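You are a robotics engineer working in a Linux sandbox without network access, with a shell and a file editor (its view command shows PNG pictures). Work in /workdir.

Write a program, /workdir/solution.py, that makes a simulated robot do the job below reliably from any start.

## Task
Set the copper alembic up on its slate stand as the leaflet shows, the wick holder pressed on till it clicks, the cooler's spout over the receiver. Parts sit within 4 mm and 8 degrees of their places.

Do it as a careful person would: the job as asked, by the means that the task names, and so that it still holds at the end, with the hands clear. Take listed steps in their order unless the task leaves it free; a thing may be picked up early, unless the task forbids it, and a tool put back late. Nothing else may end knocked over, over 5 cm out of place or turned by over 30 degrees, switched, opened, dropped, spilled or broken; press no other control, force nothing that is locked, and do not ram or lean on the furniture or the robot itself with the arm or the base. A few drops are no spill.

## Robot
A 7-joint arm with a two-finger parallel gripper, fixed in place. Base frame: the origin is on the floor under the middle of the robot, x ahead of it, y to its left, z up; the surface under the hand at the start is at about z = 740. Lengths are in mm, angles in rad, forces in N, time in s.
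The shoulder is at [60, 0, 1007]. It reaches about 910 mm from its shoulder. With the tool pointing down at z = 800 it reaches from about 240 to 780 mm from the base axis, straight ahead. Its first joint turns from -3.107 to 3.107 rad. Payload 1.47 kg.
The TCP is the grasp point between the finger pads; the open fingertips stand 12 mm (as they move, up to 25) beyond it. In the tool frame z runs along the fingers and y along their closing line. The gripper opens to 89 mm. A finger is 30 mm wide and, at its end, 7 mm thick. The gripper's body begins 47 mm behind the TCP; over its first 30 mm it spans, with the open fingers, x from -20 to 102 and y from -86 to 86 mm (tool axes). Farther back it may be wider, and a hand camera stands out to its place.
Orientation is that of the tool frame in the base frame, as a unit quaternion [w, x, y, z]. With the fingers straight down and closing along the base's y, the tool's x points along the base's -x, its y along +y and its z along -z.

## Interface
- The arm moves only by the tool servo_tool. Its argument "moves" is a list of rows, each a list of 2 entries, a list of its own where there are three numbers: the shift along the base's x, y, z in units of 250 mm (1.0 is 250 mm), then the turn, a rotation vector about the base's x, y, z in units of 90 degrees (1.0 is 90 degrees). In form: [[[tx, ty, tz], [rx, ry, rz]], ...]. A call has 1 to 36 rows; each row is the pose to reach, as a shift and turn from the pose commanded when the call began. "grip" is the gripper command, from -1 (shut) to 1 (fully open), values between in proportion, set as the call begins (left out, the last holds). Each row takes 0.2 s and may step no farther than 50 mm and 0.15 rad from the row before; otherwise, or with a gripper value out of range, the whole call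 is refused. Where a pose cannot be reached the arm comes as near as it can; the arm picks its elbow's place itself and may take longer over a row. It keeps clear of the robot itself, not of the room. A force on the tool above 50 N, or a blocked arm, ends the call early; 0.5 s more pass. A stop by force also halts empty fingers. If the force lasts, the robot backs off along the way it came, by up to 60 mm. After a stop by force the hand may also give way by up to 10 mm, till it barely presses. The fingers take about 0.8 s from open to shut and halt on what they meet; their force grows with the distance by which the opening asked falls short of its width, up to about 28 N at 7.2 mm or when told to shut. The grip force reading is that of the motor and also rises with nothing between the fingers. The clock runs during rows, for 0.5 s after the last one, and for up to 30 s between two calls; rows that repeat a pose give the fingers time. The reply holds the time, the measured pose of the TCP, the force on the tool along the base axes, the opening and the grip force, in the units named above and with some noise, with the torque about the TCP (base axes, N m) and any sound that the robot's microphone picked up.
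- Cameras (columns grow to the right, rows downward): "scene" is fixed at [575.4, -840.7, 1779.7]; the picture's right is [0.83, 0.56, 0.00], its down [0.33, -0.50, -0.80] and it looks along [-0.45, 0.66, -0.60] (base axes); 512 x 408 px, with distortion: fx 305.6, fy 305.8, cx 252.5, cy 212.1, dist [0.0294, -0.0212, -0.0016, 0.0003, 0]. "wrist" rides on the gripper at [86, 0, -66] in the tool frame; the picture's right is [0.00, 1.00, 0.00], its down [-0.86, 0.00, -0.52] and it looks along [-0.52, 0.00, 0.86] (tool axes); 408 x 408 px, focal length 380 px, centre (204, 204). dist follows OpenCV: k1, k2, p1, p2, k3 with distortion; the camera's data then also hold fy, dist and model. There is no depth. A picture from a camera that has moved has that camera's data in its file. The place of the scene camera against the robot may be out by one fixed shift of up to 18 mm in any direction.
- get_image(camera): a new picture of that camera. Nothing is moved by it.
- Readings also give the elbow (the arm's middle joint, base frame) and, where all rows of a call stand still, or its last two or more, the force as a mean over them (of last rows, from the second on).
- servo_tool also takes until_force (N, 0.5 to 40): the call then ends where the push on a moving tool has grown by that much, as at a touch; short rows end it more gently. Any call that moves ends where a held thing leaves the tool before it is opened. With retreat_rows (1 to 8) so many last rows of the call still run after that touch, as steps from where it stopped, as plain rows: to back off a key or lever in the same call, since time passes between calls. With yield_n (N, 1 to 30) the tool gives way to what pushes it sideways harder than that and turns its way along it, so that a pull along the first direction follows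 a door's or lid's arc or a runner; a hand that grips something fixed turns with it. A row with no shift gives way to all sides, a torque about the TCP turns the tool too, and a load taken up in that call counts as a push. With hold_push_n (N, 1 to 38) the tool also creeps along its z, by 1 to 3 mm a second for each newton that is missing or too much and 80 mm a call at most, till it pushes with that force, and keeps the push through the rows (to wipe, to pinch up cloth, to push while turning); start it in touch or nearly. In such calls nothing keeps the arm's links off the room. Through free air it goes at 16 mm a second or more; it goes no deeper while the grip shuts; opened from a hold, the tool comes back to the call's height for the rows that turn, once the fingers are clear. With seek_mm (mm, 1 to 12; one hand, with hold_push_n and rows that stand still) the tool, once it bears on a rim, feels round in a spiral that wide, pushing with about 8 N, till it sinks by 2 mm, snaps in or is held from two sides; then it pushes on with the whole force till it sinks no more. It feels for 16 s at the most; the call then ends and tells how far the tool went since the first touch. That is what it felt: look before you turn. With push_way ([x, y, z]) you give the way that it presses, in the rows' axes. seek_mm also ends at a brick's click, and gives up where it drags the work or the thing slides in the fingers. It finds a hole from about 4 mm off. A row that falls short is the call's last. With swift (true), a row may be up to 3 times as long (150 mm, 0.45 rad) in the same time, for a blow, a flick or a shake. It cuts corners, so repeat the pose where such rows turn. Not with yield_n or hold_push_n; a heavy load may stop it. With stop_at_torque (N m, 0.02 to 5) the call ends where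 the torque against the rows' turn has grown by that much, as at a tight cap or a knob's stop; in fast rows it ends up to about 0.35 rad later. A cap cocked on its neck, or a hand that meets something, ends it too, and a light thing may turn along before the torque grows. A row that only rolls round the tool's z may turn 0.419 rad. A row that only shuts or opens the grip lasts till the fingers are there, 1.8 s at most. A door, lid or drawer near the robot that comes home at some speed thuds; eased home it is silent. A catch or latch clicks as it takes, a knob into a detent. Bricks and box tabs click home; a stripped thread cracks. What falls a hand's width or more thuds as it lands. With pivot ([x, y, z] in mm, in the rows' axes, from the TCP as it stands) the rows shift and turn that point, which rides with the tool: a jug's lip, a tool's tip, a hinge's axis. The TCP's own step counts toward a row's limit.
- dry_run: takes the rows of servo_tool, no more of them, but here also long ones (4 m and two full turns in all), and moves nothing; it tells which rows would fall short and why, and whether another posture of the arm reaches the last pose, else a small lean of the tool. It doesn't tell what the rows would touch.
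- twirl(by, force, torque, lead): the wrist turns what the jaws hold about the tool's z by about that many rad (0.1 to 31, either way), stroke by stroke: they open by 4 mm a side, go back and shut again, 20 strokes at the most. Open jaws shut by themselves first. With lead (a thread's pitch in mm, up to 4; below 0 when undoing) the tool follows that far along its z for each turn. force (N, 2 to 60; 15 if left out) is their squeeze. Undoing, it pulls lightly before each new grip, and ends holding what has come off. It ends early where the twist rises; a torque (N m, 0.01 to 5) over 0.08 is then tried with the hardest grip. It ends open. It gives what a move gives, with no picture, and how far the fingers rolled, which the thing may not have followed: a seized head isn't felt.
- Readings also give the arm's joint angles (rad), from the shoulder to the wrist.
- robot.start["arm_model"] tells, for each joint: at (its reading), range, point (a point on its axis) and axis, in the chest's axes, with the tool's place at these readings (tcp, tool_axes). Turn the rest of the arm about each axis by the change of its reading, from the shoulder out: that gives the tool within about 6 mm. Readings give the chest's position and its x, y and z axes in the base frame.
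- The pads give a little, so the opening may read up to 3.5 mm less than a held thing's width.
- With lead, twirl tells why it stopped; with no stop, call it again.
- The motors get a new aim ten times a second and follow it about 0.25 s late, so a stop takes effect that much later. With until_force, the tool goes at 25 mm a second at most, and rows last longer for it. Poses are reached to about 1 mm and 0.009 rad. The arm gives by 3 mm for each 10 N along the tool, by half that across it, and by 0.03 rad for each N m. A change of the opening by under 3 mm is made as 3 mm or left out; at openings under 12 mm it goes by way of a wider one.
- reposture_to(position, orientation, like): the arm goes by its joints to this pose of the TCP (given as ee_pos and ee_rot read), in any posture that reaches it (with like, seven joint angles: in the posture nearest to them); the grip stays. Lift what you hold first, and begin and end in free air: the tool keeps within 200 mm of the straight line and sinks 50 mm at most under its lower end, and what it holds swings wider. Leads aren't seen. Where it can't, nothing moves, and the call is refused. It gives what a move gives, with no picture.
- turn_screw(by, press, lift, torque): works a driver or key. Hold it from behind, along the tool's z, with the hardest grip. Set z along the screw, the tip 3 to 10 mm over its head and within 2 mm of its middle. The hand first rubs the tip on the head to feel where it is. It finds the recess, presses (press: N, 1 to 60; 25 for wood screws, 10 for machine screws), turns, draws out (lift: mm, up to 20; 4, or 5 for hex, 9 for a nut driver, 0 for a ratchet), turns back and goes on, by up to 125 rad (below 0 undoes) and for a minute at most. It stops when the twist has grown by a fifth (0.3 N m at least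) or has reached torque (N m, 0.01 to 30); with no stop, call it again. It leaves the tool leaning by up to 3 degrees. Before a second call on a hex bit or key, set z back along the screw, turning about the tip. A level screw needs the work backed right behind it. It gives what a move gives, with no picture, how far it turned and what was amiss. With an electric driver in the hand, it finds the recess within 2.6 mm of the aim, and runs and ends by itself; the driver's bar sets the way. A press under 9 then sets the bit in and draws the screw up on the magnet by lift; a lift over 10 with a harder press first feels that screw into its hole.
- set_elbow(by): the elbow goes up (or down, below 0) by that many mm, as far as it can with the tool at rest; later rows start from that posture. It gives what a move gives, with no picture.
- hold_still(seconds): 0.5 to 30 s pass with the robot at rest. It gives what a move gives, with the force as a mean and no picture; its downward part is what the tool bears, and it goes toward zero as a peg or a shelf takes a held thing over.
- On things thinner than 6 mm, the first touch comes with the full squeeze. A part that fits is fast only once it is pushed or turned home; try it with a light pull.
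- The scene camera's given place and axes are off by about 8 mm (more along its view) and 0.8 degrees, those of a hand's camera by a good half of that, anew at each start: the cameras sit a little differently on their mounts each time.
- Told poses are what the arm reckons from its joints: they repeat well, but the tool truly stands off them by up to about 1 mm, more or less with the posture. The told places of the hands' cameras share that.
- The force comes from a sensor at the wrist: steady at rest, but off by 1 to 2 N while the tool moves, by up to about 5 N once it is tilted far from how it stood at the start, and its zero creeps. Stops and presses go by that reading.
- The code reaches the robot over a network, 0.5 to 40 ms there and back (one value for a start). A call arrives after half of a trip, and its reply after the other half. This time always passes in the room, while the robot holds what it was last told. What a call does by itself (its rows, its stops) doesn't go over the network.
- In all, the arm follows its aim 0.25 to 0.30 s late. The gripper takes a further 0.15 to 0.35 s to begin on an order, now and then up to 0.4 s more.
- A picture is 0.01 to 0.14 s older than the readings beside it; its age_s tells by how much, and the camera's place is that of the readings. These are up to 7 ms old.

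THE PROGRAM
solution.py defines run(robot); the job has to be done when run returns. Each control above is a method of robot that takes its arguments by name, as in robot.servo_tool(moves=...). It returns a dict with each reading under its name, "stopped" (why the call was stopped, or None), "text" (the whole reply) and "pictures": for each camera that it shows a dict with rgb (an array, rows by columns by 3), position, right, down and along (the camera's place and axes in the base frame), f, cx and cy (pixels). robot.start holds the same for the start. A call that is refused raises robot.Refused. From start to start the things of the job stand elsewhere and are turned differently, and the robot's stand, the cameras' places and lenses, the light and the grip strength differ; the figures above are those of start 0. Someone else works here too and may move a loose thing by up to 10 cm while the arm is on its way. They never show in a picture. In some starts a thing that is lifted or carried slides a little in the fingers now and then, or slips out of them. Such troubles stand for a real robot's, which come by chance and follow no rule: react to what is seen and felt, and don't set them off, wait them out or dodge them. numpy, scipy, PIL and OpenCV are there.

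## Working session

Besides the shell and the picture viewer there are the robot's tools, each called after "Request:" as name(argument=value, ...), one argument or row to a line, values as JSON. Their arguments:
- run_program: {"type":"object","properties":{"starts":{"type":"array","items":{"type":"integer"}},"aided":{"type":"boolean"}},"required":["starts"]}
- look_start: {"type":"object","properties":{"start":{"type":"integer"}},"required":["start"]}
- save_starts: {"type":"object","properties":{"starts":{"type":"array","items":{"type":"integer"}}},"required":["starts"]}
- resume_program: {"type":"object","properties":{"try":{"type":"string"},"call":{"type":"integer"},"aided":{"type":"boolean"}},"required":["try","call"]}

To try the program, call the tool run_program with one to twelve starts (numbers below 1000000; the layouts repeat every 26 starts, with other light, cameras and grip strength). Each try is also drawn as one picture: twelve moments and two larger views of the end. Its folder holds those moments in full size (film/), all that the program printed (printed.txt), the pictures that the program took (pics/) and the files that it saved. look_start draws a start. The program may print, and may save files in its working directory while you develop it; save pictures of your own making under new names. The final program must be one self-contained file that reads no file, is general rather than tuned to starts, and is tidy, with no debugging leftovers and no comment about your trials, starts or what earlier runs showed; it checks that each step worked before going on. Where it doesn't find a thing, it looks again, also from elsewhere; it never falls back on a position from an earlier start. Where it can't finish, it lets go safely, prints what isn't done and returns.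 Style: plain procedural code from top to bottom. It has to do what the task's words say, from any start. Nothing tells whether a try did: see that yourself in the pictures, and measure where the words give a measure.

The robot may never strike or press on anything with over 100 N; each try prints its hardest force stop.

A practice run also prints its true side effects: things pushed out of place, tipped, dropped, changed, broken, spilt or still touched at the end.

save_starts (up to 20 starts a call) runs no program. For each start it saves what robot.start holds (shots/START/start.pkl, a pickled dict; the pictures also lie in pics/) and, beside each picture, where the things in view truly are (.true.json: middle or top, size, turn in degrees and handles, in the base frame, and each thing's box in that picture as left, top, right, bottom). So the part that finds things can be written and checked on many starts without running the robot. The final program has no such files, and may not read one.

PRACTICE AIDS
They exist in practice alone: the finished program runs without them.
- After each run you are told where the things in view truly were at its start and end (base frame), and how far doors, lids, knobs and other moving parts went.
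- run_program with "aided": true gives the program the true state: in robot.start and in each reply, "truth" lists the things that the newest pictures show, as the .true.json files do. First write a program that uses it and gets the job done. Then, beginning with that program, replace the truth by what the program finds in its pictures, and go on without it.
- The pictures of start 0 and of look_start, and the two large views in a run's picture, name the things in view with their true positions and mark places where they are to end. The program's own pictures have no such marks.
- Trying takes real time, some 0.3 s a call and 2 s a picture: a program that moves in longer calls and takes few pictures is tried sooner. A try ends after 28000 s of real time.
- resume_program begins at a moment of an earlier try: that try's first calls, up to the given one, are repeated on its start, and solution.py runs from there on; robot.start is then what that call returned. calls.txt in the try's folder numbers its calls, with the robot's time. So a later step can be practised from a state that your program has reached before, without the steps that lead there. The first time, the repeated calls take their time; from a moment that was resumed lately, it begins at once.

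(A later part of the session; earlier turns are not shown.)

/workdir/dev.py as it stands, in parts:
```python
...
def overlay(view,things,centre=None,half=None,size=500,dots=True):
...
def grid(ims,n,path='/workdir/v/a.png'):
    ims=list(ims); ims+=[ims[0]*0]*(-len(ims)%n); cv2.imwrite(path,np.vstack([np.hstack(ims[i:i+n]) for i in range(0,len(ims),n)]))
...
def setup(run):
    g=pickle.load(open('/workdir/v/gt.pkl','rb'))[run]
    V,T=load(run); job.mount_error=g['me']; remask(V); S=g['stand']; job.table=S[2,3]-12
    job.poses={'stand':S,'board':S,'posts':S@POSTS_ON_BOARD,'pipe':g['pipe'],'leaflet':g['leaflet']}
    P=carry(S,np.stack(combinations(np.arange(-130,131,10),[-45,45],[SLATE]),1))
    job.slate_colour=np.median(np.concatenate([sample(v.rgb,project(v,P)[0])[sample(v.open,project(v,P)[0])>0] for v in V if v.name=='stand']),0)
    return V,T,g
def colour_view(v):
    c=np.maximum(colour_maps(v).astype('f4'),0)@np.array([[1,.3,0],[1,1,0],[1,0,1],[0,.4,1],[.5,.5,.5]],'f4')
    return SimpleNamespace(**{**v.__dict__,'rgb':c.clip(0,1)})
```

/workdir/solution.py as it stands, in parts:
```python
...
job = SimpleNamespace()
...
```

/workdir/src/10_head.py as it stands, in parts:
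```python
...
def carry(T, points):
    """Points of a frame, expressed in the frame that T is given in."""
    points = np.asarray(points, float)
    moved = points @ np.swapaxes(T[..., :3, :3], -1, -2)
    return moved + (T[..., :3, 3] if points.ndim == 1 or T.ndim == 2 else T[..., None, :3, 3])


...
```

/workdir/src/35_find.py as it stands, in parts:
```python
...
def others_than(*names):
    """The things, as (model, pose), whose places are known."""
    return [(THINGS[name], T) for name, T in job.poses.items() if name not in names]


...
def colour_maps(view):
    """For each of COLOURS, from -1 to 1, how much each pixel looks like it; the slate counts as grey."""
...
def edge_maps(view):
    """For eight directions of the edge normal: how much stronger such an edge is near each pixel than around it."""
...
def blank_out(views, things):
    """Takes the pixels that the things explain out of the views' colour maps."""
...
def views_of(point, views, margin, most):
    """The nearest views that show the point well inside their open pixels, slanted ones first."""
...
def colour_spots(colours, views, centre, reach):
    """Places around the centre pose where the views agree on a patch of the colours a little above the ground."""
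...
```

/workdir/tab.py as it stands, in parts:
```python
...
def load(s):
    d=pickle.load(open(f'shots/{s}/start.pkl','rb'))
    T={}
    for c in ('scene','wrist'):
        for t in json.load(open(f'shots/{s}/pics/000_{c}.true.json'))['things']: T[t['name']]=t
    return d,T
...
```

```bash
cd /workdir; cat src/40_arm.py src/45_move.py collect_body.py
```

```text
# ---------------------------------------------------------------- arm and hand geometry

def arm_frames(q):
    """Tool pose, joint axes and joint points for each row of joint angles."""
    arm = job.arm
    R = np.tile(job.chest[:3, :3], (len(q), 1, 1))
    t = np.tile(job.chest[:3, 3], (len(q), 1))
    axes, points = np.zeros((2, len(q), 7, 3))
    for j in range(7):
        K = np.cross(np.eye(3), arm.axis[j])
        angle = (q[:, j] - arm.at[j])[:, None, None]
        axes[:, j], points[:, j] = R @ arm.axis[j], R @ arm.point[j] + t
        R = R @ (np.eye(3) + np.sin(angle) * K + (1 - np.cos(angle)) * (K @ K))
        t = points[:, j] - R @ arm.point[j]
    T = np.tile(np.eye(4), (len(q), 1, 1))
    T[:, :3, :3], T[:, :3, 3] = R @ arm.tool_axes.T, R @ arm.tcp + t
    return T, axes, points


def solve_arm(tools, near=None):
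    """Joint angles for tool poses, elbow up or close to near, and whether each pose is reached."""
    goal, along = tools[:, :3, 3], tools[:, :3, 2]
    low, high = job.arm.range.T + [[0.1], [-0.1]]
    low[3] = STRAIGHT_ELBOW
    if near is None:
        wrist = goal - 200 * along - job.shoulder
        q = np.tile([0, 0.1, 0, 1.9, 0, 1.1, 0], (len(tools), 1))
        q[:, 0] = np.arctan2(wrist[:, 1], wrist[:, 0])
    else:
        q = np.broadcast_to(near, (len(tools), 7)).copy()
    rounds = 24 if near is None else 10
    for k in range(rounds):
        T, axes, points = arm_frames(q)
        z = T[:, :3, 2]
        error = np.c_[(goal - T[:, :3, 3]) / 300, np.cross(z, along)]
        swing = axes - (axes * z[:, None]).sum(2, keepdims=True) * z[:, None]
        J = np.concatenate([np.cross(axes, T[:, None, :3, 3] - points) / 300, swing], 2)
        Jt = J.transpose(0, 2, 1)
        pull = -q * [0, 0, 0.4, 0, 0.1, 0, 0] * (near is None and k < rounds - 6)
        rest = error[..., None] - Jt @ pull[..., None]
        step = pull + (J @ np.linalg.solve(Jt @ J + 1e-3 * np.eye(6), rest))[..., 0]
        step *= np.minimum(1, 0.4 / (np.abs(step).max(1, keepdims=True) + 1e-9))
        q[:, :6] = np.clip(q + step, low, high)[:, :6]
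    T = arm_frames(q)[0]
    x = tools[:, :3, 0]
    q[:, 6] += np.arctan2((x * T[:, :3, 1]).sum(1), (x * T[:, :3, 0]).sum(1))
    miss = np.linalg.norm(goal - T[:, :3, 3], axis=1) + 200 * angle_between(T[:, :3, 2], along)
    reached = (miss < 1.5) & (np.abs(q[:, 6]) < high[6] - 0.1)
    q[:, 6] = np.clip(q[:, 6], low[6], high[6])
    return q, reached


def fingertip(opening):
    """How far the fingertips stand beyond the TCP; the fingers swing on 55 mm links."""
    return np.sqrt(55.0 ** 2 - (opening / 2 - 8.9) ** 2) - 30


def hand_balls(opening):
    """Balls (x, y, z, radius) in the tool frame that fill the fingers, and the rest of the hand."""
    tip, half = fingertip(opening), opening / 2
    fingers = [(x, half + 3.5, tip - back, 3.5) for x in (-12, -6, 0, 6, 12) for back in (3.5, 9, 16, 24, 32)]
    fingers += [(x, half + 7, tip - back, 6.5) for x in (-9, 0, 9) for back in (17, 27, 37)]
    fingers += [(x, half + 9, tip - 50, 10) for x in (-6, 6)]
    fingers += [(0, half + 22, tip - 62, 10), (0, half + 33, tip - 75, 10), (0, half + 22, tip - 88, 10)]
    fingers += [(0, half / 2 + 12, tip / 2 - 52, 10)]
    fingers += [(x, -y, z, r) for x, y, z, r in fingers]
    body = [(x, y, -58, 11) for x in (-11, 11) for y in (-40, -20, 0, 20, 40)]
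    body += [(0, y, z, r) for z, r, wide in ((-80, 28, 24), (-110, 34, 14)) for y in (-wide, wide)]
    body += [(0, 0, z, 43) for z in (-145, -180, -215, -248)]
    body += [(93, 0, -83, 24), (68, 0, -100, 12), (48, 0, -114, 12)]
    return np.array(fingers), np.array(body, float)


def distance_to(points, things):
    """Distance from each point to the table or the nearest thing; beyond 60 mm it may be told too small."""
    flat = points.reshape(-1, 3)
    nearest = flat[:, 2] - job.table
    for thing, T in things:
        local = (flat - T[:3, 3]) @ T[:3, :3]
        rough = np.sqrt(((local - thing.middle) ** 2).sum(1)) - thing.size
        near = np.flatnonzero(rough < nearest)
        far = rough[near] > 100
        nearest[near[far]] = rough[near[far]]
        near = near[~far]
        for shape in thing.pieces if len(near) else ():
            nearest[near] = np.minimum(nearest[near], gap_to(shape, local[near]))
    return nearest.reshape(points.shape[:-1])


def ball_room(tools, balls, obstacles):
    return (distance_to(carry(tools, balls[:, :3]), obstacles) - balls[:, 3]).min(1)


def hand_room(tools, opening, obstacles):
    """Smallest gap between the hand and the obstacles; the hand's body keeps a margin of its own."""
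    fingers, body = hand_balls(opening)
    return ball_room(tools, np.r_[fingers, body + [0, 0, 0, 3]], obstacles)


def arm_room(q, obstacles):
    """Smallest gap between the arm's links and the obstacles, less a margin for the elbow's freedom."""
    _, axes, points = arm_frames(q)
    wrist, elbow = points[:, 4], points[:, 3]
    bend = wrist - 190 * axes[:, 4]
    links = [wrist, (2 * wrist + bend) / 3, (wrist + 2 * bend) / 3, bend, (bend + elbow) / 2, elbow,
             (elbow + job.shoulder) / 2, wrist + 30 * axes[:, 5], wrist - 30 * axes[:, 5]]
    return distance_to(np.stack(links, 1), obstacles).min(1) - 65


def clear_of_robot(tools):
    """Whether the hand keeps away from the robot's own column."""
    points = carry(tools, [(0, 0, 0), (93, 0, -83), (0, 0, -120), (0, 0, -248)])
    return np.linalg.norm((points - job.shoulder)[..., :2], axis=2).min(1) > 165


# ---------------------------------------------------------------- moving

def take_readings(reply):
    w, x, y, z = reply["ee_rot"]
    job.tool = pose(reply["ee_pos"], Rotation.from_quat([x, y, z, w]).as_rotvec())
    job.q = np.array(reply["joint angles"], float)
    job.opening = reply["opening"]
    job.force = np.array(reply["wrist_force"], float)
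    return reply


def servo(poses, **options):
    """One call that leads the tool through the poses, reckoned from where it is measured to be."""
    shifts = (poses[:, :3, 3] - job.tool[:3, 3]) / 250
    turns = turn_between(job.tool, poses) / (np.pi / 2)
    moves = [[s.tolist(), t.tolist()] for s, t in zip(shifts, turns)]
    return take_readings(job.robot.servo_tool(moves=moves, **options))


def straight(start, end, stride=40.0):
    """Poses along the straight way from start to end, one for each row."""
    shift, turn = end[:3, 3] - start[:3, 3], turn_between(start, end)
    count = int(np.clip(np.ceil(max(np.linalg.norm(shift) / stride, np.linalg.norm(turn) / 0.12)), 1, 34))
    share = np.arange(1, count + 1)[:, None] / count
    return pose(start[:3, 3] + share * shift, share * turn) @ shifted(start, -start[:3, 3])


def glide(goal, stride=40.0, **options):
    return servo(straight(job.tool, goal, stride), **options)


def off_by(goal):
    return np.linalg.norm(goal[:3, 3] - job.tool[:3, 3]) + 100 * np.linalg.norm(turn_between(job.tool, goal))


def grip_value(opening):
    return float(np.clip(2 * opening / FULL_OPENING - 1, -1, 1))


def set_opening(opening):
    return take_readings(job.robot.servo_tool(moves=[[[0, 0, 0], [0, 0, 0]]], grip=grip_value(opening)))


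def joint_path(corners):
    """Joint angles along straight joint moves through the corners, a row's length apart."""
    path = [corners[0][None]]
    for a, b in zip(corners, corners[1:]):
        T = arm_frames(np.linspace(a, b, 13))[0]
        shift = np.linalg.norm(np.diff(T[:, :3, 3], axis=0), axis=1).max()
        turn = np.linalg.norm(turn_between(T[:-1], T[1:]), axis=1).max()
        count = int(np.ceil(12 * max(shift / 36, turn / 0.125, 1e-3)))
        path.append(np.linspace(a, b, count + 1)[1:])
    return np.concatenate(path)


def path_is_free(path, obstacles):
    """Whether hand, load and arm keep their distance; near its ends a path may be as close as they are."""
    path = np.r_[path, (path[1:] + path[:-1]) / 2]
    tools = arm_frames(path)[0]
    room = np.minimum(hand_room(tools, job.opening, obstacles), arm_room(path, obstacles) + 20)
    if job.held:
        room = np.minimum(room, ball_room(tools @ job.in_hand, MODELS[job.held].balls, obstacles))
    needed = np.full(len(path), 25.0)
    for end in (0, len(path) // 2):
        away = np.linalg.norm(tools[:, :3, 3] - tools[end, :3, 3], axis=1)
        needed = np.minimum(needed, room[end] - 2 + 0.15 * away)
    return (room >= needed).all() and clear_of_robot(tools).sum() >= len(path) - 2


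def route(goal_q):
    """Corners of the shortest free one of some joint paths that rise, cross over and come down; or None."""
    obstacles = obstacles_without(job.held)
    ends = np.stack([job.q, goal_q])
    tools = arm_frames(ends)[0]
    outward = unit((tools[:, :3, 3] - job.shoulder) * [1, 1, 0])
    routes = [list(ends)]
    for height in (0, 35, 70, 120, 180, 250, 330):
        rise = tools[:, 2, 3].max() + height - tools[:, 2, 3]
        above = solve_arm(shifted(tools, rise[:, None] * UP), ends)[0]
        routes.append([job.q, above[0], above[1], goal_q])
        for inward in (90, 200):
            drawn_in = solve_arm(shifted(tools, rise[:, None] * UP - inward * outward), above)[0]
            routes.append([job.q, above[0], drawn_in[0], drawn_in[1], above[1], goal_q])
            routes.append([job.q, drawn_in[0], drawn_in[1], goal_q])
    paths = [joint_path(corners) for corners in routes]
    places = [arm_frames(path)[0][:, :3, 3] for path in paths]
    lengths = [np.linalg.norm(np.diff(p, axis=0), axis=1).sum() + p[:, 2].max() for p in places]
    for i in np.argsort(lengths):
        if path_is_free(paths[i], obstacles):
            return routes[i]
    return None


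def swing_to(goal, goal_q):
    """Moves by the joints to a pose, or along the same way by rows where that is refused."""
    x, y, z, w = Rotation.from_matrix(goal[:3, :3]).as_quat().tolist()
    try:
        reply = take_readings(job.robot.reposture_to(position=goal[:3, 3].tolist(), orientation=[w, x, y, z],
                                                     like=goal_q.tolist()))
    except job.robot.Refused:
        poses = arm_frames(joint_path([job.q, goal_q])[1:])[0]
        poses[-1] = goal
        for rows in np.array_split(poses, 1 + len(poses) // 16):
            reply = servo(np.r_[straight(job.tool, rows[0]), rows[1:]][:36])
            if reply["stopped"] or off_by(rows[-1]) > 8:
                return False
    return not reply["stopped"] and off_by(goal) < 8


def travel(goal, goal_q):
    """Goes to a tool pose through free air; tells whether it got there."""
    for _ in range(2):
        corners = route(goal_q)
        if corners is None:
            return False
        stops = [corners[0]]
        for corner in corners[1:]:
            change = np.abs(corner - stops[-1])
            if change.max() > 0.03:
                stops.extend(np.linspace(stops[-1], corner, 2 + int(change[:6].max() / 1.1))[1:])
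        legs = [(arm_frames(q[None])[0][0], q) for q in stops[1:-1]] + [(goal, goal_q)]
        if all(swing_to(*leg) and still_held() for leg in legs):
            return True
        if not still_held():
            return False
    return False


def still_held(): return True
def obstacles_without(name): return [o for n,o in job.obs if n!=name]
def take_picture(tag):
    r=job.robot.get_image(camera='wrist'); r['name']=tag; r['tool']=job.tool.copy(); return r
def look_at(point, distance, heading, slant=32.0, name=None):
    wished = carry(pose(turn=leaning(np.radians(slant), heading)), UP)
    slants, headings, rolls, scales = combinations(np.radians([slant, 18, 48]), heading + np.radians(np.arange(0, 360, 30)),
                                                   np.radians(np.arange(0, 360, 45)), [1, 1.3, 1.7])
    cameras = pose(point, leaning(slants, headings)) @ pose((scales * distance)[:, None] * UP, (headings + rolls + np.pi/2)[:, None] * UP) @ pose(turn=[np.pi, 0, 0])
    tools = cameras @ np.linalg.inv(job.mount)
    q, reached = solve_arm(tools)
    cost = (2 * angle_between(-cameras[:, :3, 2], wished) + 2.5 * (scales - 1) + 0.5 * angle_between(-tools[:, :3, 2], UP)
            + 0.12 * np.abs(q - job.q).sum(1))
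    best = [i for i in np.argsort(cost) if reached[i]][:200]
    obstacles = obstacles_without(None)
    free = (hand_room(tools[best], job.opening, obstacles) > 25) & (arm_room(q[best], obstacles) > 10) & clear_of_robot(tools[best])
    for i in np.array(best)[free][:4]:
        if travel(tools[i], q[i]):
            print(name,np.abs(job.q-q[i]).max().round(2),round(off_by(tools[i]),1),round(cost[i],2),end='; ')
            return take_picture(name)
        print('travel failed',name,np.round(q[i],2),job.q)
def run(robot):
    job.robot=robot; d=robot.start; take_readings(d); job.held=None
    job.arm=SimpleNamespace(**{k:np.array(v,float) for k,v in d['arm_model'].items()}); job.arm.axis=unit(job.arm.axis)
    job.chest=pose(d['chest position']); job.shoulder=carry(job.chest,job.arm.point[0])
    c=d['pictures']['wrist']; C=np.eye(4); C[:3,:3]=Rotation.from_matrix(np.c_[c['right'],c['down'],c['along']]).as_matrix(); C[:3,3]=c['position']
    job.mount=np.linalg.inv(job.tool)@C
    T={t['name'].split()[-1]:t for t in d['truth'] if 'size' in t}
    B=pose(np.array(T['pipe']['centre'])*[1,1,0]+[-78,-70,752],[0,0,-np.pi/4])
    job.obs=[('b',('box',B,np.array([480,260,105.]))),('l',('box',B@pose([0,400,0]),np.array([330,130,260.]))),('p',('box',B@pose([5,105,0]),np.array([80,15,130.])))]
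    for a in (-0.5,0,0.5):
        look_at(np.array([60+560*np.cos(.75+a),560*np.sin(.75+a),752]),560,.75+a+np.pi,20,'sweep')
    for k,u in enumerate((330,110,-110,-330)):
        for h in (-135,-15,105)[::1 if k%2 else -1]:
            r=look_at(carry(B,[u,15,15]),400,np.radians(h),28,'survey')
            if r:
                for t in r['truth']:
                    if 'size' in t: T[t['name'].split()[-1]]=t
                    elif t['name'].split()[-1] not in T: print(t)
    for h in (0,120,240): look_at(carry(B,[0,10,40]),270,np.radians(h),32,'stand')
    job.obs=job.obs[1:]+[(n,('ball',pose(t['centre']),[np.linalg.norm(t['size'][1:])/2])) for n,t in T.items() if n not in('stand','board','leaflet','pipe')]+[('s',('box',B@pose([0,10,0]),np.array([140,55,100.])))]
    for n,t in T.items():
        if t['tilt']:
            c=np.array(t['centre']); a=np.arctan2(c[1],c[0]-60)+np.pi
            for h,s in ((0,10),(-1.3,32),(1.3,32)): look_at(c,150+t['size'][2]/2,a+h,s,n)
```

```bash
cd /workdir; cat dev.py testfind.py devtail.py tab.py; ls runs shots 2>/dev/null
```

```text
import pickle,glob,time,sys,re
def _src(pat): return ''.join(open(f).read() for f in sorted(glob.glob('/workdir/src/'+pat)))
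exec(compile(_src('*.py'),'all','exec'))
def load(run):
    L=pickle.load(open(f'/workdir/runs/{run}/log.pkl','rb')); d=L[0][2]
    job.arm=SimpleNamespace(**{k:np.array(v,float) for k,v in d['arm_model'].items()}); job.arm.axis=unit(job.arm.axis)
    job.chest=pose(d['chest position']); job.shoulder=carry(job.chest,job.arm.point[0])
    take_readings(d); job.mount=np.eye(4); job.mount_error=np.eye(4); job.held=None
    job.mount=np.linalg.inv(job.tool)@make_view(d['pictures']['wrist']).told
    V=[];T={}
    for i,(n,k,r) in enumerate(L):
        if 'ee_pos' in r: take_readings(r)
        for t in r.get('truth',[]):
            if 'size' in t: T.setdefault(t['name'].split()[-1],t)
        if n=='get_image' and 'wrist' in r['pictures']:
            v=make_view(r['pictures']['wrist']); v.name=r.get('name'); v.truth={t['name'].split()[-1]:t for t in r.get('truth',[])}; v.open=open_pixels(v); v.call=i; V.append(v)
    return V,T
def remask(V):
    for v in V: v.open=open_pixels(v)
def overlay(view,things,centre=None,half=None,size=500,dots=True):
    if centre is None: u,s=np.array([203.5,203.5]),204
    else: u,z=project(view,np.array(centre,float)); s=half*view.f/z
    k=size/(2*s); M=np.array([[1/k,0,u[0]-s],[0,1/k,u[1]-s]])
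    im=cv2.warpAffine((view.rgb[:,:,::-1]**0.75*255).astype('u1'),M,(size,size),flags=cv2.INTER_CUBIC|cv2.WARP_INVERSE_MAP)
    for m,T in things:
        e=edge_evidence(m,T,view,(),2,3000)
        for p in (e.pixels-u+s)*k: cv2.circle(im,(int(p[0]*8),int(p[1]*8)),8,(255,255,0),-1,cv2.LINE_AA,3)
    return im
def grid(ims,n,path='/workdir/v/a.png'):
    ims=list(ims); ims+=[ims[0]*0]*(-len(ims)%n); cv2.imwrite(path,np.vstack([np.hstack(ims[i:i+n]) for i in range(0,len(ims),n)]))
def mk(*pieces,middle=(0,0,0)): return SimpleNamespace(pieces=list(pieces),middle=np.array(middle,float))
np.set_printoptions(precision=2,suppress=True,linewidth=170)
def accumulate(views,T,rmax,z0,z1,step=0.25,n=72,sector=None):
    r,z=np.meshgrid(np.arange(0.5,rmax,step),np.arange(z1,z0,-step))
    a=np.arange(n)*2*np.pi/n
    if sector: a=np.linspace(*sector,n)
    tot=np.zeros(r.shape);cnt=np.zeros(r.shape)
    for v in views:
        for t in a:
            P=carry(T,np.stack([r*np.cos(t),r*np.sin(t),z],-1).reshape(-1,3)); w=T[:3,:3]@[-np.sin(t),np.cos(t),0]
            p,_=project(v,P); p2,_=project(v,P+0.1*w); d=unit(p2-p).astype('f4')
            ok=sample(v.open,p)>0
            ax,dn=sample(v.across,p),sample(v.downward,p)
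            c=np.linalg.norm(ax*d[:,1:]-dn*d[:,:1],axis=1); l=np.linalg.norm(ax*d[:,:1]+dn*d[:,1:],axis=1)
            s=np.maximum(c-1.0*l,0); s=s/(s+0.06)
            tot+=(s*ok).reshape(r.shape);cnt+=ok.reshape(r.shape)
    return tot/(cnt+1)
def show_acc(A,rmax,z0,z1,step=0.25,k=3,outline=None,g=1.5):
    im=cv2.resize((np.clip(A/A.max(),0,1)**g*255).astype('u1'),None,fx=k,fy=k,interpolation=cv2.INTER_CUBIC)
    im=cv2.applyColorMap(im,cv2.COLORMAP_INFERNO)
    X=lambda r:int(((r-0.5)/step+0.5)*k); Y=lambda z:int(((z1-z)/step+0.5)*k)
    o=im.copy()
    for r in range(5,int(rmax),5): cv2.line(o,(X(r),0),(X(r),5000),(255,255,255),1)
    for z in range(int(np.ceil(z0/5)*5),int(z1),5): cv2.line(o,(0,Y(z)),(5000,Y(z)),(255,255,255),1)
    im=cv2.addWeighted(im,.75,o,.25,0)
    for r in range(5,int(rmax),5): cv2.putText(im,str(r),(X(r)-8,12),0,.4,(255,255,255))
    for z in range(int(np.ceil(z0/5)*5),int(z1),5): cv2.putText(im,str(z),(0,Y(z)+4),0,.4,(255,255,255))
    for ol in outline or []:
        cv2.polylines(im,[np.array([(X(r),Y(z)) for r,z in ol])],False,(255,255,0),1,cv2.LINE_AA)
    return im
def peaks(A,z1,step=0.25,n=8):
    m=(A==ndimage.maximum_filter(A,5)); i,j=np.nonzero(m); o=np.argsort(-A[i,j])[:n]
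    return [(float(0.5+j[k]*step),float(z1-i[k]*step),round(float(A[i[k],j[k]]),2)) for k in o]
def hcat(ims,path='/workdir/v/a.png'):
    h=max(i.shape[0] for i in ims); cv2.imwrite(path,np.hstack([np.pad(i,((0,h-i.shape[0]),(0,4),(0,0))) for i in ims]))
def shape_gain(build,P,pts_local,gain_local):
    m=build(**P); cols=[]
    best=np.full(len(pts_local),1e9); info=np.zeros((len(pts_local),3))
    for k,s in enumerate(m.pieces):
        if s.kind=='turned':
            l=pts_local-s.at; rz=np.c_[np.hypot(l[:,0],l[:,1]),l[:,2]]
            for i in range(len(s.corners)-1):
                a,b=s.corners[i],s.corners[i+1]; t=np.clip((rz-a)@(b-a)/((b-a)@(b-a)),0,1); d=np.linalg.norm(rz-a-t[:,None]*(b-a),axis=1)
                u=d<best-1e-6; best[u]=d[u]; info[u]=np.c_[0*t+k,0*t+i,t][u]
        elif s.kind=='slab':
            d=np.sort(np.minimum(abs(pts_local-s.low),abs(pts_local-s.high)),1)[:,1]; u=d<best-1e-6; best[u]=d[u]; info[u]=[k,0,0]
        else:
            D=np.linalg.norm(pts_local[:,None]-s.centres,axis=2); d=abs(D.min(1)-s.radius); u=d<best-1e-6; best[u]=d[u]; info[u]=np.c_[0*d+k,0*d,D.argmin(1)/(len(s.centres)-1)][u]
    for key in P:
        m2=build(**{**P,key:P[key]+0.01}); d=np.zeros_like(pts_local)
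        for k,(s,s2) in enumerate(zip(m.pieces,m2.pieces)):
            u=info[:,0]==k; p=pts_local[u]
            if s.kind=='turned':
                i=info[u,1].astype(int); t=info[u,2:]; dc=s2.corners-s.corners; e=dc[i]*(1-t)+dc[i+1]*t
                d[u]=unit((p-s.at)*[1,1,0])*e[:,:1]+UP*e[:,1:]+(s2.at-s.at)
            elif s.kind=='slab':
                d[u]=(abs(p-s.low)<.01)*(s2.low-s.low)+(abs(p-s.high)<.01)*(s2.high-s.high)
            else:
                if len(s.centres)!=len(s2.centres): continue
                i=np.rint(info[u,2]*(len(s.centres)-1)).astype(int)
                d[u]=s2.centres[i]-s.centres[i]+unit(p-s.centres[i])*(s2.radius-s.radius)
        cols.append((d*gain_local).sum(1)/0.01)
    return np.stack(cols,1)
def fit_shape(build,P,sets,free_mount=False,pose_spread=(4,4,1e-3,1e-4,1e-4,.02),widths=(2,1.5,1.2,1,1,.8),pspread=1.0):
    """sets: list of [T,views,mount_error,(pose_spread)]"""
    P=dict(P); P0=dict(P); n=len(P)
    for w in widths:
        m=build(**P); St=[];G=[]
        for j,S in enumerate(sets):
            T,views=S[:2]; job.mount_error=S[2]
            for v in views:
                e=edge_evidence(m,T,v,(),4,2000); c=camera_of(v)
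                if len(e.points)==0: continue
                g=np.zeros((len(e.points),n+12*len(sets)))
                g[:,:n]=shape_gain(build,P,carry(np.linalg.inv(T),e.points),e.gain@T[:3,:3])
                g[:,n+12*j:n+12*j+6]=rigid_gain(e,T[:3,3])
                g[:,n+12*j+6:n+12*j+12]=-rigid_gain(e,c[:3,3])@np.kron(np.eye(2),c[:3,:3])
                St.append(e.strength);G.append(g)
        St=np.concatenate(St);G=np.concatenate(G)
        sp=np.r_[[pspread]*n,np.concatenate([np.r_[S[3] if len(S)>3 else pose_spread,([4]*3+[.008]*3) if free_mount else [1e-5]*6] for S in sets])]
        home=np.zeros(len(sp)); home[:n]=[P0[k]-P[k] for k in P]
        st=least_squares(St,G,sp,home,w)
        for k,key in enumerate(P): P[key]+=st[k]
        for j,S in enumerate(sets):
            s=st[n+12*j:n+12*j+12]; S[0]=nudged(S[0],s[:6],S[0][:3,3]); S[2]=S[2]@pose(s[6:9],s[9:])
    print('support',round(edge_support(St),3),{k:round(float(v),2) for k,v in P.items()})
    return P
def setup(run):
    g=pickle.load(open('/workdir/v/gt.pkl','rb'))[run]
    V,T=load(run); job.mount_error=g['me']; remask(V); S=g['stand']; job.table=S[2,3]-12
    job.poses={'stand':S,'board':S,'posts':S@POSTS_ON_BOARD,'pipe':g['pipe'],'leaflet':g['leaflet']}
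    P=carry(S,np.stack(combinations(np.arange(-130,131,10),[-45,45],[SLATE]),1))
    job.slate_colour=np.median(np.concatenate([sample(v.rgb,project(v,P)[0])[sample(v.open,project(v,P)[0])>0] for v in V if v.name=='stand']),0)
    return V,T,g
def colour_view(v):
    c=np.maximum(colour_maps(v).astype('f4'),0)@np.array([[1,.3,0],[1,1,0],[1,0,1],[0,.4,1],[.5,.5,.5]],'f4')
    return SimpleNamespace(**{**v.__dict__,'rgb':c.clip(0,1)})
exec(open('/workdir/dev.py').read())
GT=pickle.load(open('v/gt.pkl','rb'))
_o=offers_at; LOG=[]
def offers_at(spot,names,views):
    r=_o(spot,names,views); LOG.extend(r); return r
for run,g in GT.items():
    if sys.argv[1:] and run.split('start')[1] not in sys.argv[1:]: continue
    V,T=load(run); job.mount_error=g['me']; remask(V); S=g['stand']; job.table=S[2,3]-12
    job.poses={'stand':S,'board':S,'posts':S@POSTS_ON_BOARD,'pipe':g['pipe'],'leaflet':g['leaflet']}
    W=[v for v in V if v.name in('sweep','survey')]
    P=carry(S,np.stack(combinations(np.arange(-130,131,10),[-45,45],[SLATE]),1))
    job.slate_colour=np.median(np.concatenate([sample(v.rgb,project(v,P)[0])[sample(v.open,project(v,P)[0])>0] for v in V if v.name=='stand']),0)
    t=time.time(); LOG.clear(); find_parts([n for n in PARTS if n!='pipe'],W,S,(520,300)); print(run,round(time.time()-t,1),'s',len(LOG),'fits')
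    for n,m in PARTS.items():
        if n=='pipe' or (n=='herb insert' and '21' in run): continue
        err=lambda X:(np.linalg.norm(carry(X,m.middle)-carry(g[n],m.middle)),np.degrees(angle_between(X[:3,2],g[n][:3,2])))
        good=[round(me,2) for me,k,X in LOG if k==n and err(X)[0]<5 and err(X)[1]<10]
        bad=sorted([(round(me,2),*np.round(err(X)).tolist()) for me,k,X in LOG if k==n and not(err(X)[0]<5 and err(X)[1]<10)])[-2:]
        X=job.poses.get(n)
        if X is None or err(X)[0]>4 or err(X)[1]>6 or max(good,default=0)<.75 or (bad and bad[-1][0]>max(good)-.08): print('   %12s'%n,'tilt %3d'%tilt_of(g[n]),'MISSING' if X is None else np.round(err(X),1),'good',float(max(good,default=0)),'bad',[[float(x) for x in b] for b in bad], '' if n!='cooler' or X is None else np.degrees(angle_between(X[:3,0],g[n][:3,0])).round())


class _Log:
    def __init__(self, robot):
        self._r = robot; self.start = robot.start; self.Refused = robot.Refused; self.log = [('start', {}, robot.start)]
    def __getattr__(self, name):
        f = getattr(self._r, name)
        def call(**kw):
            try: r = f(**kw)
            except self._r.Refused as e:
                self.log.append((name, kw, {'refused': str(e), 'text': 'REFUSED ' + str(e)})); raise
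            self.log.append((name, kw, r))
            return r
        return call
_run = run
def run(robot):
    import pickle
    L = _Log(robot)
    try: _run(L)
    finally: pickle.dump(L.log, open('log.pkl', 'wb'))
import json,pickle,numpy as np
def load(s):
    d=pickle.load(open(f'shots/{s}/start.pkl','rb'))
    T={}
    for c in ('scene','wrist'):
        for t in json.load(open(f'shots/{s}/pics/000_{c}.true.json'))['things']: T[t['name']]=t
    return d,T
if __name__=='__main__':
  for s in range(26):
    d,T=load(s)
    p=T.get('swan neck pipe')
    print('==',s,d['ee_pos'],'cam',d['pictures']['scene']['position'],'pipe',p and (p['centre'],p['yaw']), 'missing', 11-sum(1 for n in T if 'alembic' not in n))
    print('     ',[(n.split()[-1],[int(x) for x in t['centre']],t['tilt']) for n,t in T.items() if (t['tilt'] or t['foot_top_z'][0]<750) and 'alembic' not in n])
runs:
002_start1
004_start4
005_start0
006_start0
007_start0
008_start0
009_start21
009_start6
010_start13
010_start18
010_start2
010_start21
010_start24
010_start7

shots:
0
1
10
11
12
13
14
15
16
17
18
19
2
20
21
22
23
24
25
3
4
5
6
7
8
9
```

View /workdir/start0/pics/000_scene.png

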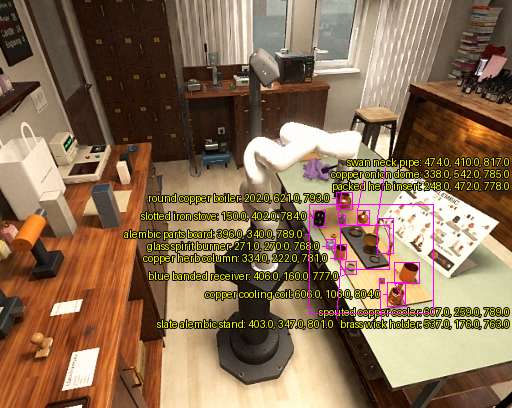

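```bash
cd /workdir; python3 tab.py; cat gt.py; cat shots/0/pics/000_scene.true.json | python3 -c "
import json,sys
for t in json.load(sys.stdin)['things']: print(t)"
```

```text
== 0 [239.7, 382.6, 999.3] cam [ 575.4 -840.7 1779.7] pipe ([474.0, 410.0, 817.0], -45.0) missing 0
      []
== 1 [437.7, -33.9, 1106.7] cam [ 749.7 -564.7 2012.1] pipe ([615.0, 410.0, 817.0], -45.0) missing 1
      [('dome', [337, 741, 762], 119)]
== 2 [369.7, 129.1, 1078.3] cam [-1237.8   804.6  1959.1] pipe ([509.0, 446.0, 817.0], -45.0) missing 0
      [('insert', [428, 601, 771], 35), ('receiver', [720, 362, 758], 91)]
== 3 [351.4, 196.9, 1098.3] cam [ 747.6 -601.  1973.3] pipe ([580.0, 375.0, 817.0], -45.0) missing 1
      [('column', [189, 392, 774], 31)]
== 4 [471.9, 250.2, 1082.7] cam [ 773.7 -782.8 1783.7] pipe ([544.0, 339.0, 817.0], -45.0) missing 0
      [('dome', [237, 664, 762], 119)]
== 5 [78.4, 500.7, 1064.9] cam [ 174.5 -976.6 1860.1] pipe ([438.0, 446.0, 817.0], -45.0) missing 0
      [('column', [286, 724, 764], 92)]
== 6 [375.4, -6.1, 1092.1] cam [ 758.7 -723.1 1880.1] pipe ([544.0, 410.0, 817.0], -45.0) missing 1
      [('insert', [260, 296, 759], 90), ('coil', [717, -14, 764], 91)]
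== 7 [452.2, 96.5, 999.8] cam [  440.5 -1172.7  1862.4] pipe ([580.0, 304.0, 817.0], -45.0) missing 1
      [('burner', [425, 96, 763], 32), ('column', [475, 504, 771], 59), ('dome', [539, 484, 763], 118), ('coil', [778, -98, 764], 91)]
== 8 [377.5, 141.8, 1090.1] cam [  682.4 -1001.1  1452.9] pipe ([474.0, 481.0, 817.0], -45.0) missing 1
      [('coil', [642, 84, 764], 91)]
== 9 [455.1, 83.5, 1006.5] cam [ 932.3 -382.1 1932.3] pipe ([650.0, 375.0, 817.0], -45.0) missing 0
      []
== 10 [402.2, 351.4, 1039.5] cam [  387.9 -1290.9  2083.6] pipe ([544.0, 410.0, 817.0], -45.0) missing 1
      [('column', [143, 435, 774], 26), ('dome', [237, 749, 763], 118), ('coil', [657, 12, 792], 0)]
== 11 [448.8, 112.2, 1020.1] cam [-1464.4   829.1  2128.5] pipe ([615.0, 410.0, 817.0], -45.0) missing 1
      [('burner', [463, 197, 763], 28)]
== 12 [457.7, 274.9, 1025.1] cam [  547.6 -1148.2  1167.1] pipe ([509.0, 445.0, 817.0], -45.0) missing 0
      [('receiver', [448, 91, 757], 92)]
== 13 [410.3, 341.5, 1060.5] cam [ 749.  -795.7 1752.2] pipe ([509.0, 375.0, 817.0], -45.0) missing 0
      [('burner', [386, 135, 764], 32), ('dome', [395, 765, 763], 120)]
== 14 [427.7, 6.2, 1106.5] cam [ 1056.1 -1190.2  1282. ] pipe ([509.0, 446.0, 817.0], -45.0) missing 1
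      [('boiler', [104, 645, 780], 106), ('coil', [651, 64, 792], 0)]
== 15 [387.8, 164.7, 1094.1] cam [ 486.7 -929.6 1887.1] pipe ([509.0, 446.0, 817.0], -45.0) missing 1
      [('stove', [205, 381, 780], 21), ('insert', [255, 326, 771], 28), ('coil', [727, 81, 764], 91)]
== 16 [385.2, 187.5, 1094.0] cam [ 1202.6 -1296.3  2130.3] pipe ([544.0, 410.0, 817.0], -45.0) missing 0
      [('stove', [281, 662, 779], 19), ('coil', [727, 70, 796], 15)]
== 17 [229.1, 437.2, 1062.6] cam [ 624.8 -738.5 1959.7] pipe ([544.0, 481.0, 817.0], -45.0) missing 0
      [('coil', [736, 97, 764], 91)]
== 18 [370.1, 384.6, 1080.3] cam [ 705.  -674.5 1818. ] pipe ([509.0, 445.0, 817.0], -45.0) missing 0
      [('burner', [312, 280, 764], 35), ('column', [323, 209, 763], 94), ('coil', [692, 115, 792], 0)]
== 19 [95.3, 438.7, 1086.7] cam [ 479.2 -526.4 2019.7] pipe ([509.0, 516.0, 817.0], -45.0) missing 0
      [('insert', [254, 399, 771], 34)]
== 20 [326.0, 397.8, 1036.1] cam [ 778.9 -834.4 1847.4] pipe ([580.0, 375.0, 817.0], -45.0) missing 0
      [('boiler', [218, 583, 784], 77), ('coil', [808, 37, 764], 91)]
== 21 [251.4, 356.8, 1085.2] cam [ 728.1 -746.9 1904.6] pipe ([615.0, 340.0, 817.0], -45.0) missing 0
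      [('stove', [372, 209, 779], 18), ('insert', [459, 572, 771], 29), ('holder', [642, 399, 751], 90)]
== 22 [386.2, -67.1, 1084.6] cam [-1436.8   933.7  2075.6] pipe ([650.0, 446.0, 817.0], -45.0) missing 1
      [('boiler', [289, 605, 787], 22)]
== 23 [135.7, 433.0, 1012.6] cam [ 604.6 -909.  1867.6] pipe ([650.0, 375.0, 817.0], -45.0) missing 0
      [('burner', [403, 258, 763], 29), ('insert', [488, 613, 771], 31), ('receiver', [658, -51, 757], 92)]
== 24 [399.4, 160.8, 1056.7] cam [ 518.  -921.4 1945.9] pipe ([544.0, 410.0, 817.0], -45.0) missing 0
      [('burner', [517, 76, 764], 35), ('stove', [193, 393, 780], 21), ('boiler', [130, 596, 780], 106), ('insert', [457, 573, 771], 32), ('cooler', [754, 293, 783], 12), ('coil', [762, 26, 764], 91)]
== 25 [375.7, -81.7, 1097.3] cam [  317.3 -1130.5  1738.9] pipe ([580.0, 375.0, 817.0], -45.0) missing 2
      []
exec(open('/workdir/dev.py').read())
ME=pickle.load(open('v/me.pkl','rb'))
GT={}
for run in ['009_start6']+[f'010_start{s}' for s in (21,24,7,18,2,13)]:
    V,T=load(run); print(run,[v.name for v in V][:20])
    W=[v for v in V if v.name in('stand','survey') and 'stand' in v.truth]
    S=pose(np.array(T['stand']['centre'])*[1,1,0]+[0,0,752],[0,0,-np.pi/4])
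    S,=calibrate([(STAND,S)],W,(14,10,6,4,-2,-1.5,-1,-1)); remask(V)
    g={'stand':S,'me':job.mount_error}
    for n,m in PARTS.items():
        k=n.split()[-1]
        W=[v for v in V if k in v.truth and v.name in('survey',k,'sweep')]; t=W[-1].truth[k]; W=[v for v in W if np.linalg.norm(np.array(v.truth[k]['centre'])-t['centre'])<2][-7:]
        c=np.array(t['centre']); mid=m.middle+([15,0,0] if n=='cooler' else 0)
        if not t['tilt']: X,s=fit(m,pose(c,[0,0,np.radians(t['yaw'])])@pose(-mid),W,[3,3,1,0,0,.05*(n=='cooler')])
        else:
            res=[fit(m,pose(c,leaning(np.radians(t['tilt']),h))@pose(turn=[0,0,np.radians(t['yaw'])])@pose(-mid),W[-4:],[3,3,2,.15,.15,.15],rounds=(10,-2)) for h in np.radians(np.arange(0,360,20))]
            X,s=fit(m,max(res,key=lambda r:r[1])[0],W,[2,2,2,.08,.08,.08])
        g[n]=X; print('  ',n,len(W),round(s,2),carry(X,mid)-c,round(tilt_of(X)),t['tilt'])
    t=T['leaflet']; g['leaflet']=pose(t['centre'][:2]+[740],[0,0,np.radians(t['yaw'])])@pose([0,-96.5,0],[LEAFLET_SLOPE,0,0])
    GT[run]=g
pickle.dump(GT,open('v/gt.pkl','wb'))
{'name': 'glass spirit burner', 'centre': [271.0, 270.0, 768.0], 'size': [40.0, 40.0, 32.0], 'yaw': -122.0, 'tilt': 0, 'foot_top_z': [752.0, 784.0], 'box': [326, 239, 335, 248]}
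{'name': 'slotted iron stove', 'centre': [150.0, 402.0, 784.0], 'size': [56.0, 56.0, 64.0], 'yaw': -57.0, 'tilt': 0, 'foot_top_z': [752.0, 816.0], 'box': [313, 210, 325, 227]}
{'name': 'round copper boiler', 'centre': [202.0, 621.0, 793.0], 'size': [86.0, 86.0, 82.0], 'yaw': -102.0, 'tilt': 0, 'foot_top_z': [752.0, 834.0], 'box': [336, 192, 352, 209]}
{'name': 'copper herb column', 'centre': [334.0, 222.0, 781.0], 'size': [50.0, 50.0, 58.0], 'yaw': 41.0, 'tilt': 0, 'foot_top_z': [752.0, 810.0], 'box': [334, 244, 346, 259]}
{'name': 'packed herb insert', 'centre': [248.0, 472.0, 778.0], 'size': [38.0, 38.0, 52.0], 'yaw': -10.0, 'tilt': 0, 'foot_top_z': [752.0, 804.0], 'box': [338, 215, 345, 224]}
{'name': 'copper onion dome', 'centre': [338.0, 542.0, 785.0], 'size': [57.0, 56.0, 66.0], 'yaw': -136.0, 'tilt': 0, 'foot_top_z': [752.0, 818.0], 'box': [357, 210, 369, 224]}
{'name': 'blue banded receiver', 'centre': [406.0, 160.0, 777.0], 'size': [36.0, 36.0, 50.0], 'yaw': -46.0, 'tilt': 0, 'foot_top_z': [752.0, 802.0], 'box': [345, 261, 356, 274]}
{'name': 'spouted copper cooler', 'centre': [607.0, 259.0, 789.0], 'size': [88.0, 58.0, 74.0], 'yaw': 160.0, 'tilt': 0, 'foot_top_z': [752.0, 826.0], 'box': [394, 262, 419, 283]}
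{'name': 'copper cooling coil', 'centre': [606.0, 106.0, 804.0], 'size': [50.0, 50.0, 104.0], 'yaw': 87.0, 'tilt': 0, 'foot_top_z': [752.0, 856.0], 'box': [387, 282, 405, 306]}
{'name': 'swan neck pipe', 'centre': [474.0, 410.0, 817.0], 'size': [144.0, 14.0, 124.0], 'yaw': -45.0, 'tilt': 0, 'foot_top_z': [755.0, 879.0], 'box': [377, 218, 393, 253]}
{'name': 'brass wick holder', 'centre': [537.0, 176.0, 763.0], 'size': [22.0, 22.0, 23.0], 'yaw': 96.0, 'tilt': 0, 'foot_top_z': [752.0, 775.0], 'box': [379, 278, 384, 283]}
{'name': 'slate alembic stand', 'centre': [403.0, 347.0, 801.0], 'size': [280.0, 110.0, 99.0], 'yaw': -45.0, 'tilt': 0, 'foot_top_z': [752.0, 851.0], 'box': [340, 225, 389, 269]}
{'name': 'alembic parts board', 'centre': [396.0, 340.0, 789.0], 'size': [680.0, 280.0, 98.0], 'yaw': -45.0, 'tilt': 0, 'foot_top_z': [740.0, 838.0], 'box': [309, 204, 433, 313]}
```

```bash
cd /workdir; export OMP_NUM_THREADS=1 OPENBLAS_NUM_THREADS=1; cat > t1.py <<'E'
exec(open('/workdir/dev.py').read())
V,T,g=setup('010_start2')
W=[v for v in V if v.name in('sweep','survey')]
grid([overlay(v,[],size=380) for v in W],5)
E
python3 t1.py
```

```text
(no output)
```

View /workdir/v/a.png

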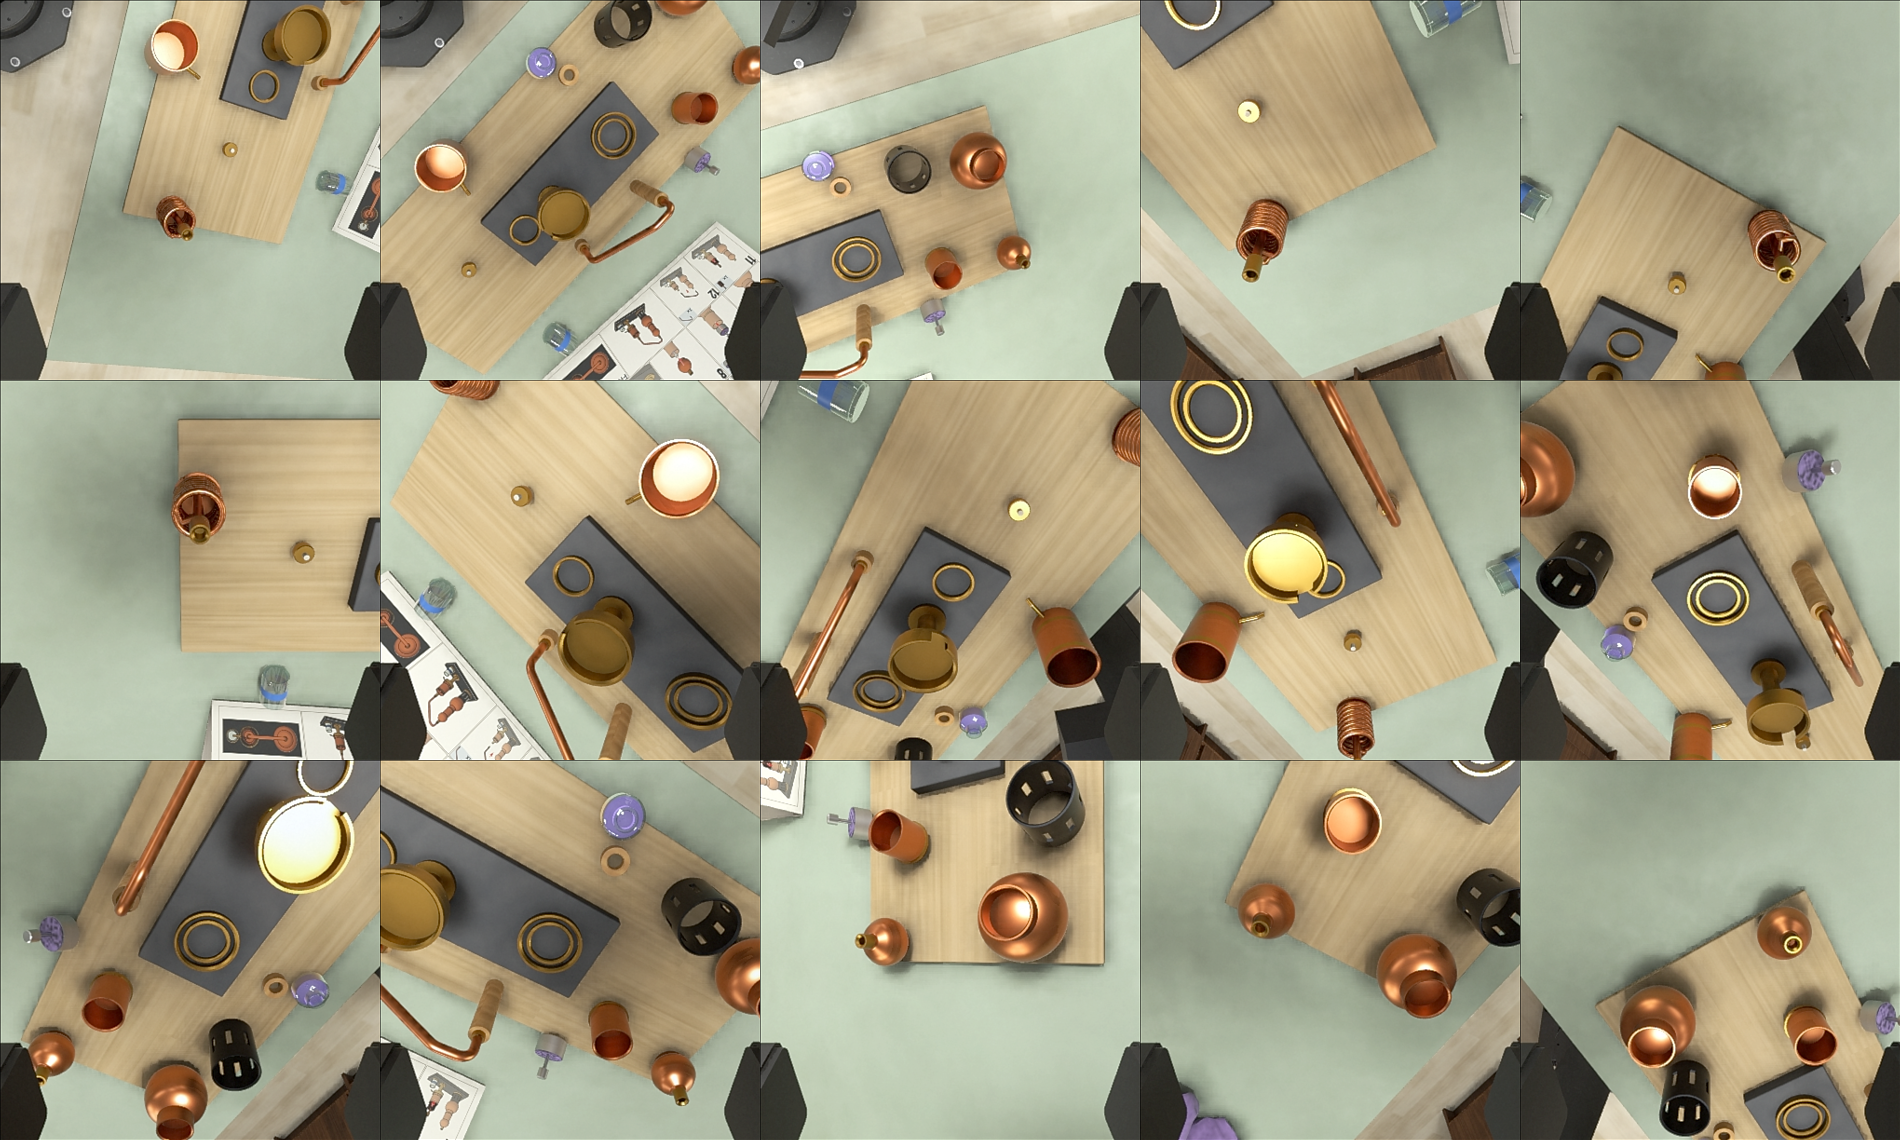

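```bash
cd /workdir; export OMP_NUM_THREADS=1 OPENBLAS_NUM_THREADS=1; cat > t1.py <<'E'
exec(open('/workdir/dev.py').read())
GT=pickle.load(open('v/gt.pkl','rb'))
ims=[]
for run in GT:
    V,T,g=setup(run); S=g['stand']
    W=[v for v in V if v.name in('sweep','survey')]
    for n in ("boiler", "column", "dome", "cooler", "coil","stove"): job.poses[n]=g[n]
    for view in W: view.colours, view.edges = colour_maps(view), edge_maps(view)
    blank_out(W, others_than(job.held))
    row=[]
    for cs in (['bluish'],['steel']):
        sp=colour_spots([COLOURS.index(c) for c in cs],W,S,(520,300))
        print(run,cs,len(sp),[(n[:4],int(np.linalg.norm((sp-carry(g[n],PARTS[n].middle))[:,:2],axis=1).argmin()),int(np.linalg.norm((sp-carry(g[n],PARTS[n].middle))[:,:2],axis=1).min())) for n in ('burner','herb insert','receiver')] if len(sp) else '')
    print('   slate',job.slate_colour)
    for n in ('burner','herb insert','receiver'):
        c=carry(g[n],PARTS[n].middle); vs=views_of(c,W,28,2)
        for v in vs[:2]: row+=[overlay(v,[],c,45,150),overlay(colour_view(v),[],c,45,150)]
    ims+=row+[row[0]*0]*(12-len(row))
grid(ims,12)
E
python3 t1.py
```

```text
009_start6 ['bluish'] 8 [('burn', 1, 2), ('herb', 5, 6), ('rece', 4, 88)]
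009_start6 ['steel'] 8 [('burn', 0, 7), ('herb', 3, 61), ('rece', 7, 102)]
   slate [0.27 0.2  0.16]
010_start21 ['bluish'] 7 [('burn', 0, 2), ('herb', 1, 56), ('rece', 5, 3)]
010_start21 ['steel'] 8 [('burn', 1, 2), ('herb', 0, 56), ('rece', 1, 86)]
   slate [0.32 0.28 0.26]
010_start24 ['bluish'] 8 [('burn', 0, 2), ('herb', 1, 2), ('rece', 4, 102)]
010_start24 ['steel'] 8 [('burn', 0, 2), ('herb', 1, 4), ('rece', 4, 45)]
   slate [0.29 0.27 0.23]
010_start7 ['bluish'] 8 [('burn', 1, 3), ('herb', 0, 2), ('rece', 2, 108)]
010_start7 ['steel'] 8 [('burn', 1, 3), ('herb', 0, 2), ('rece', 7, 181)]
   slate [0.22 0.2  0.16]
010_start18 ['bluish'] 8 [('burn', 1, 6), ('herb', 0, 0), ('rece', 7, 9)]
010_start18 ['steel'] 8 [('burn', 1, 6), ('herb', 0, 0), ('rece', 2, 65)]
   slate [0.24 0.24 0.21]
010_start2 ['bluish'] 8 [('burn', 1, 2), ('herb', 5, 2), ('rece', 6, 5)]
010_start2 ['steel'] 8 [('burn', 4, 8), ('herb', 7, 82), ('rece', 5, 52)]
   slate [0.27 0.27 0.23]
010_start13 ['bluish'] 8 [('burn', 1, 3), ('herb', 0, 1), ('rece', 6, 1)]
010_start13 ['steel'] 8 [('burn', 1, 3), ('herb', 0, 1), ('rece', 2, 78)]
   slate [0.24 0.23 0.2 ]
```

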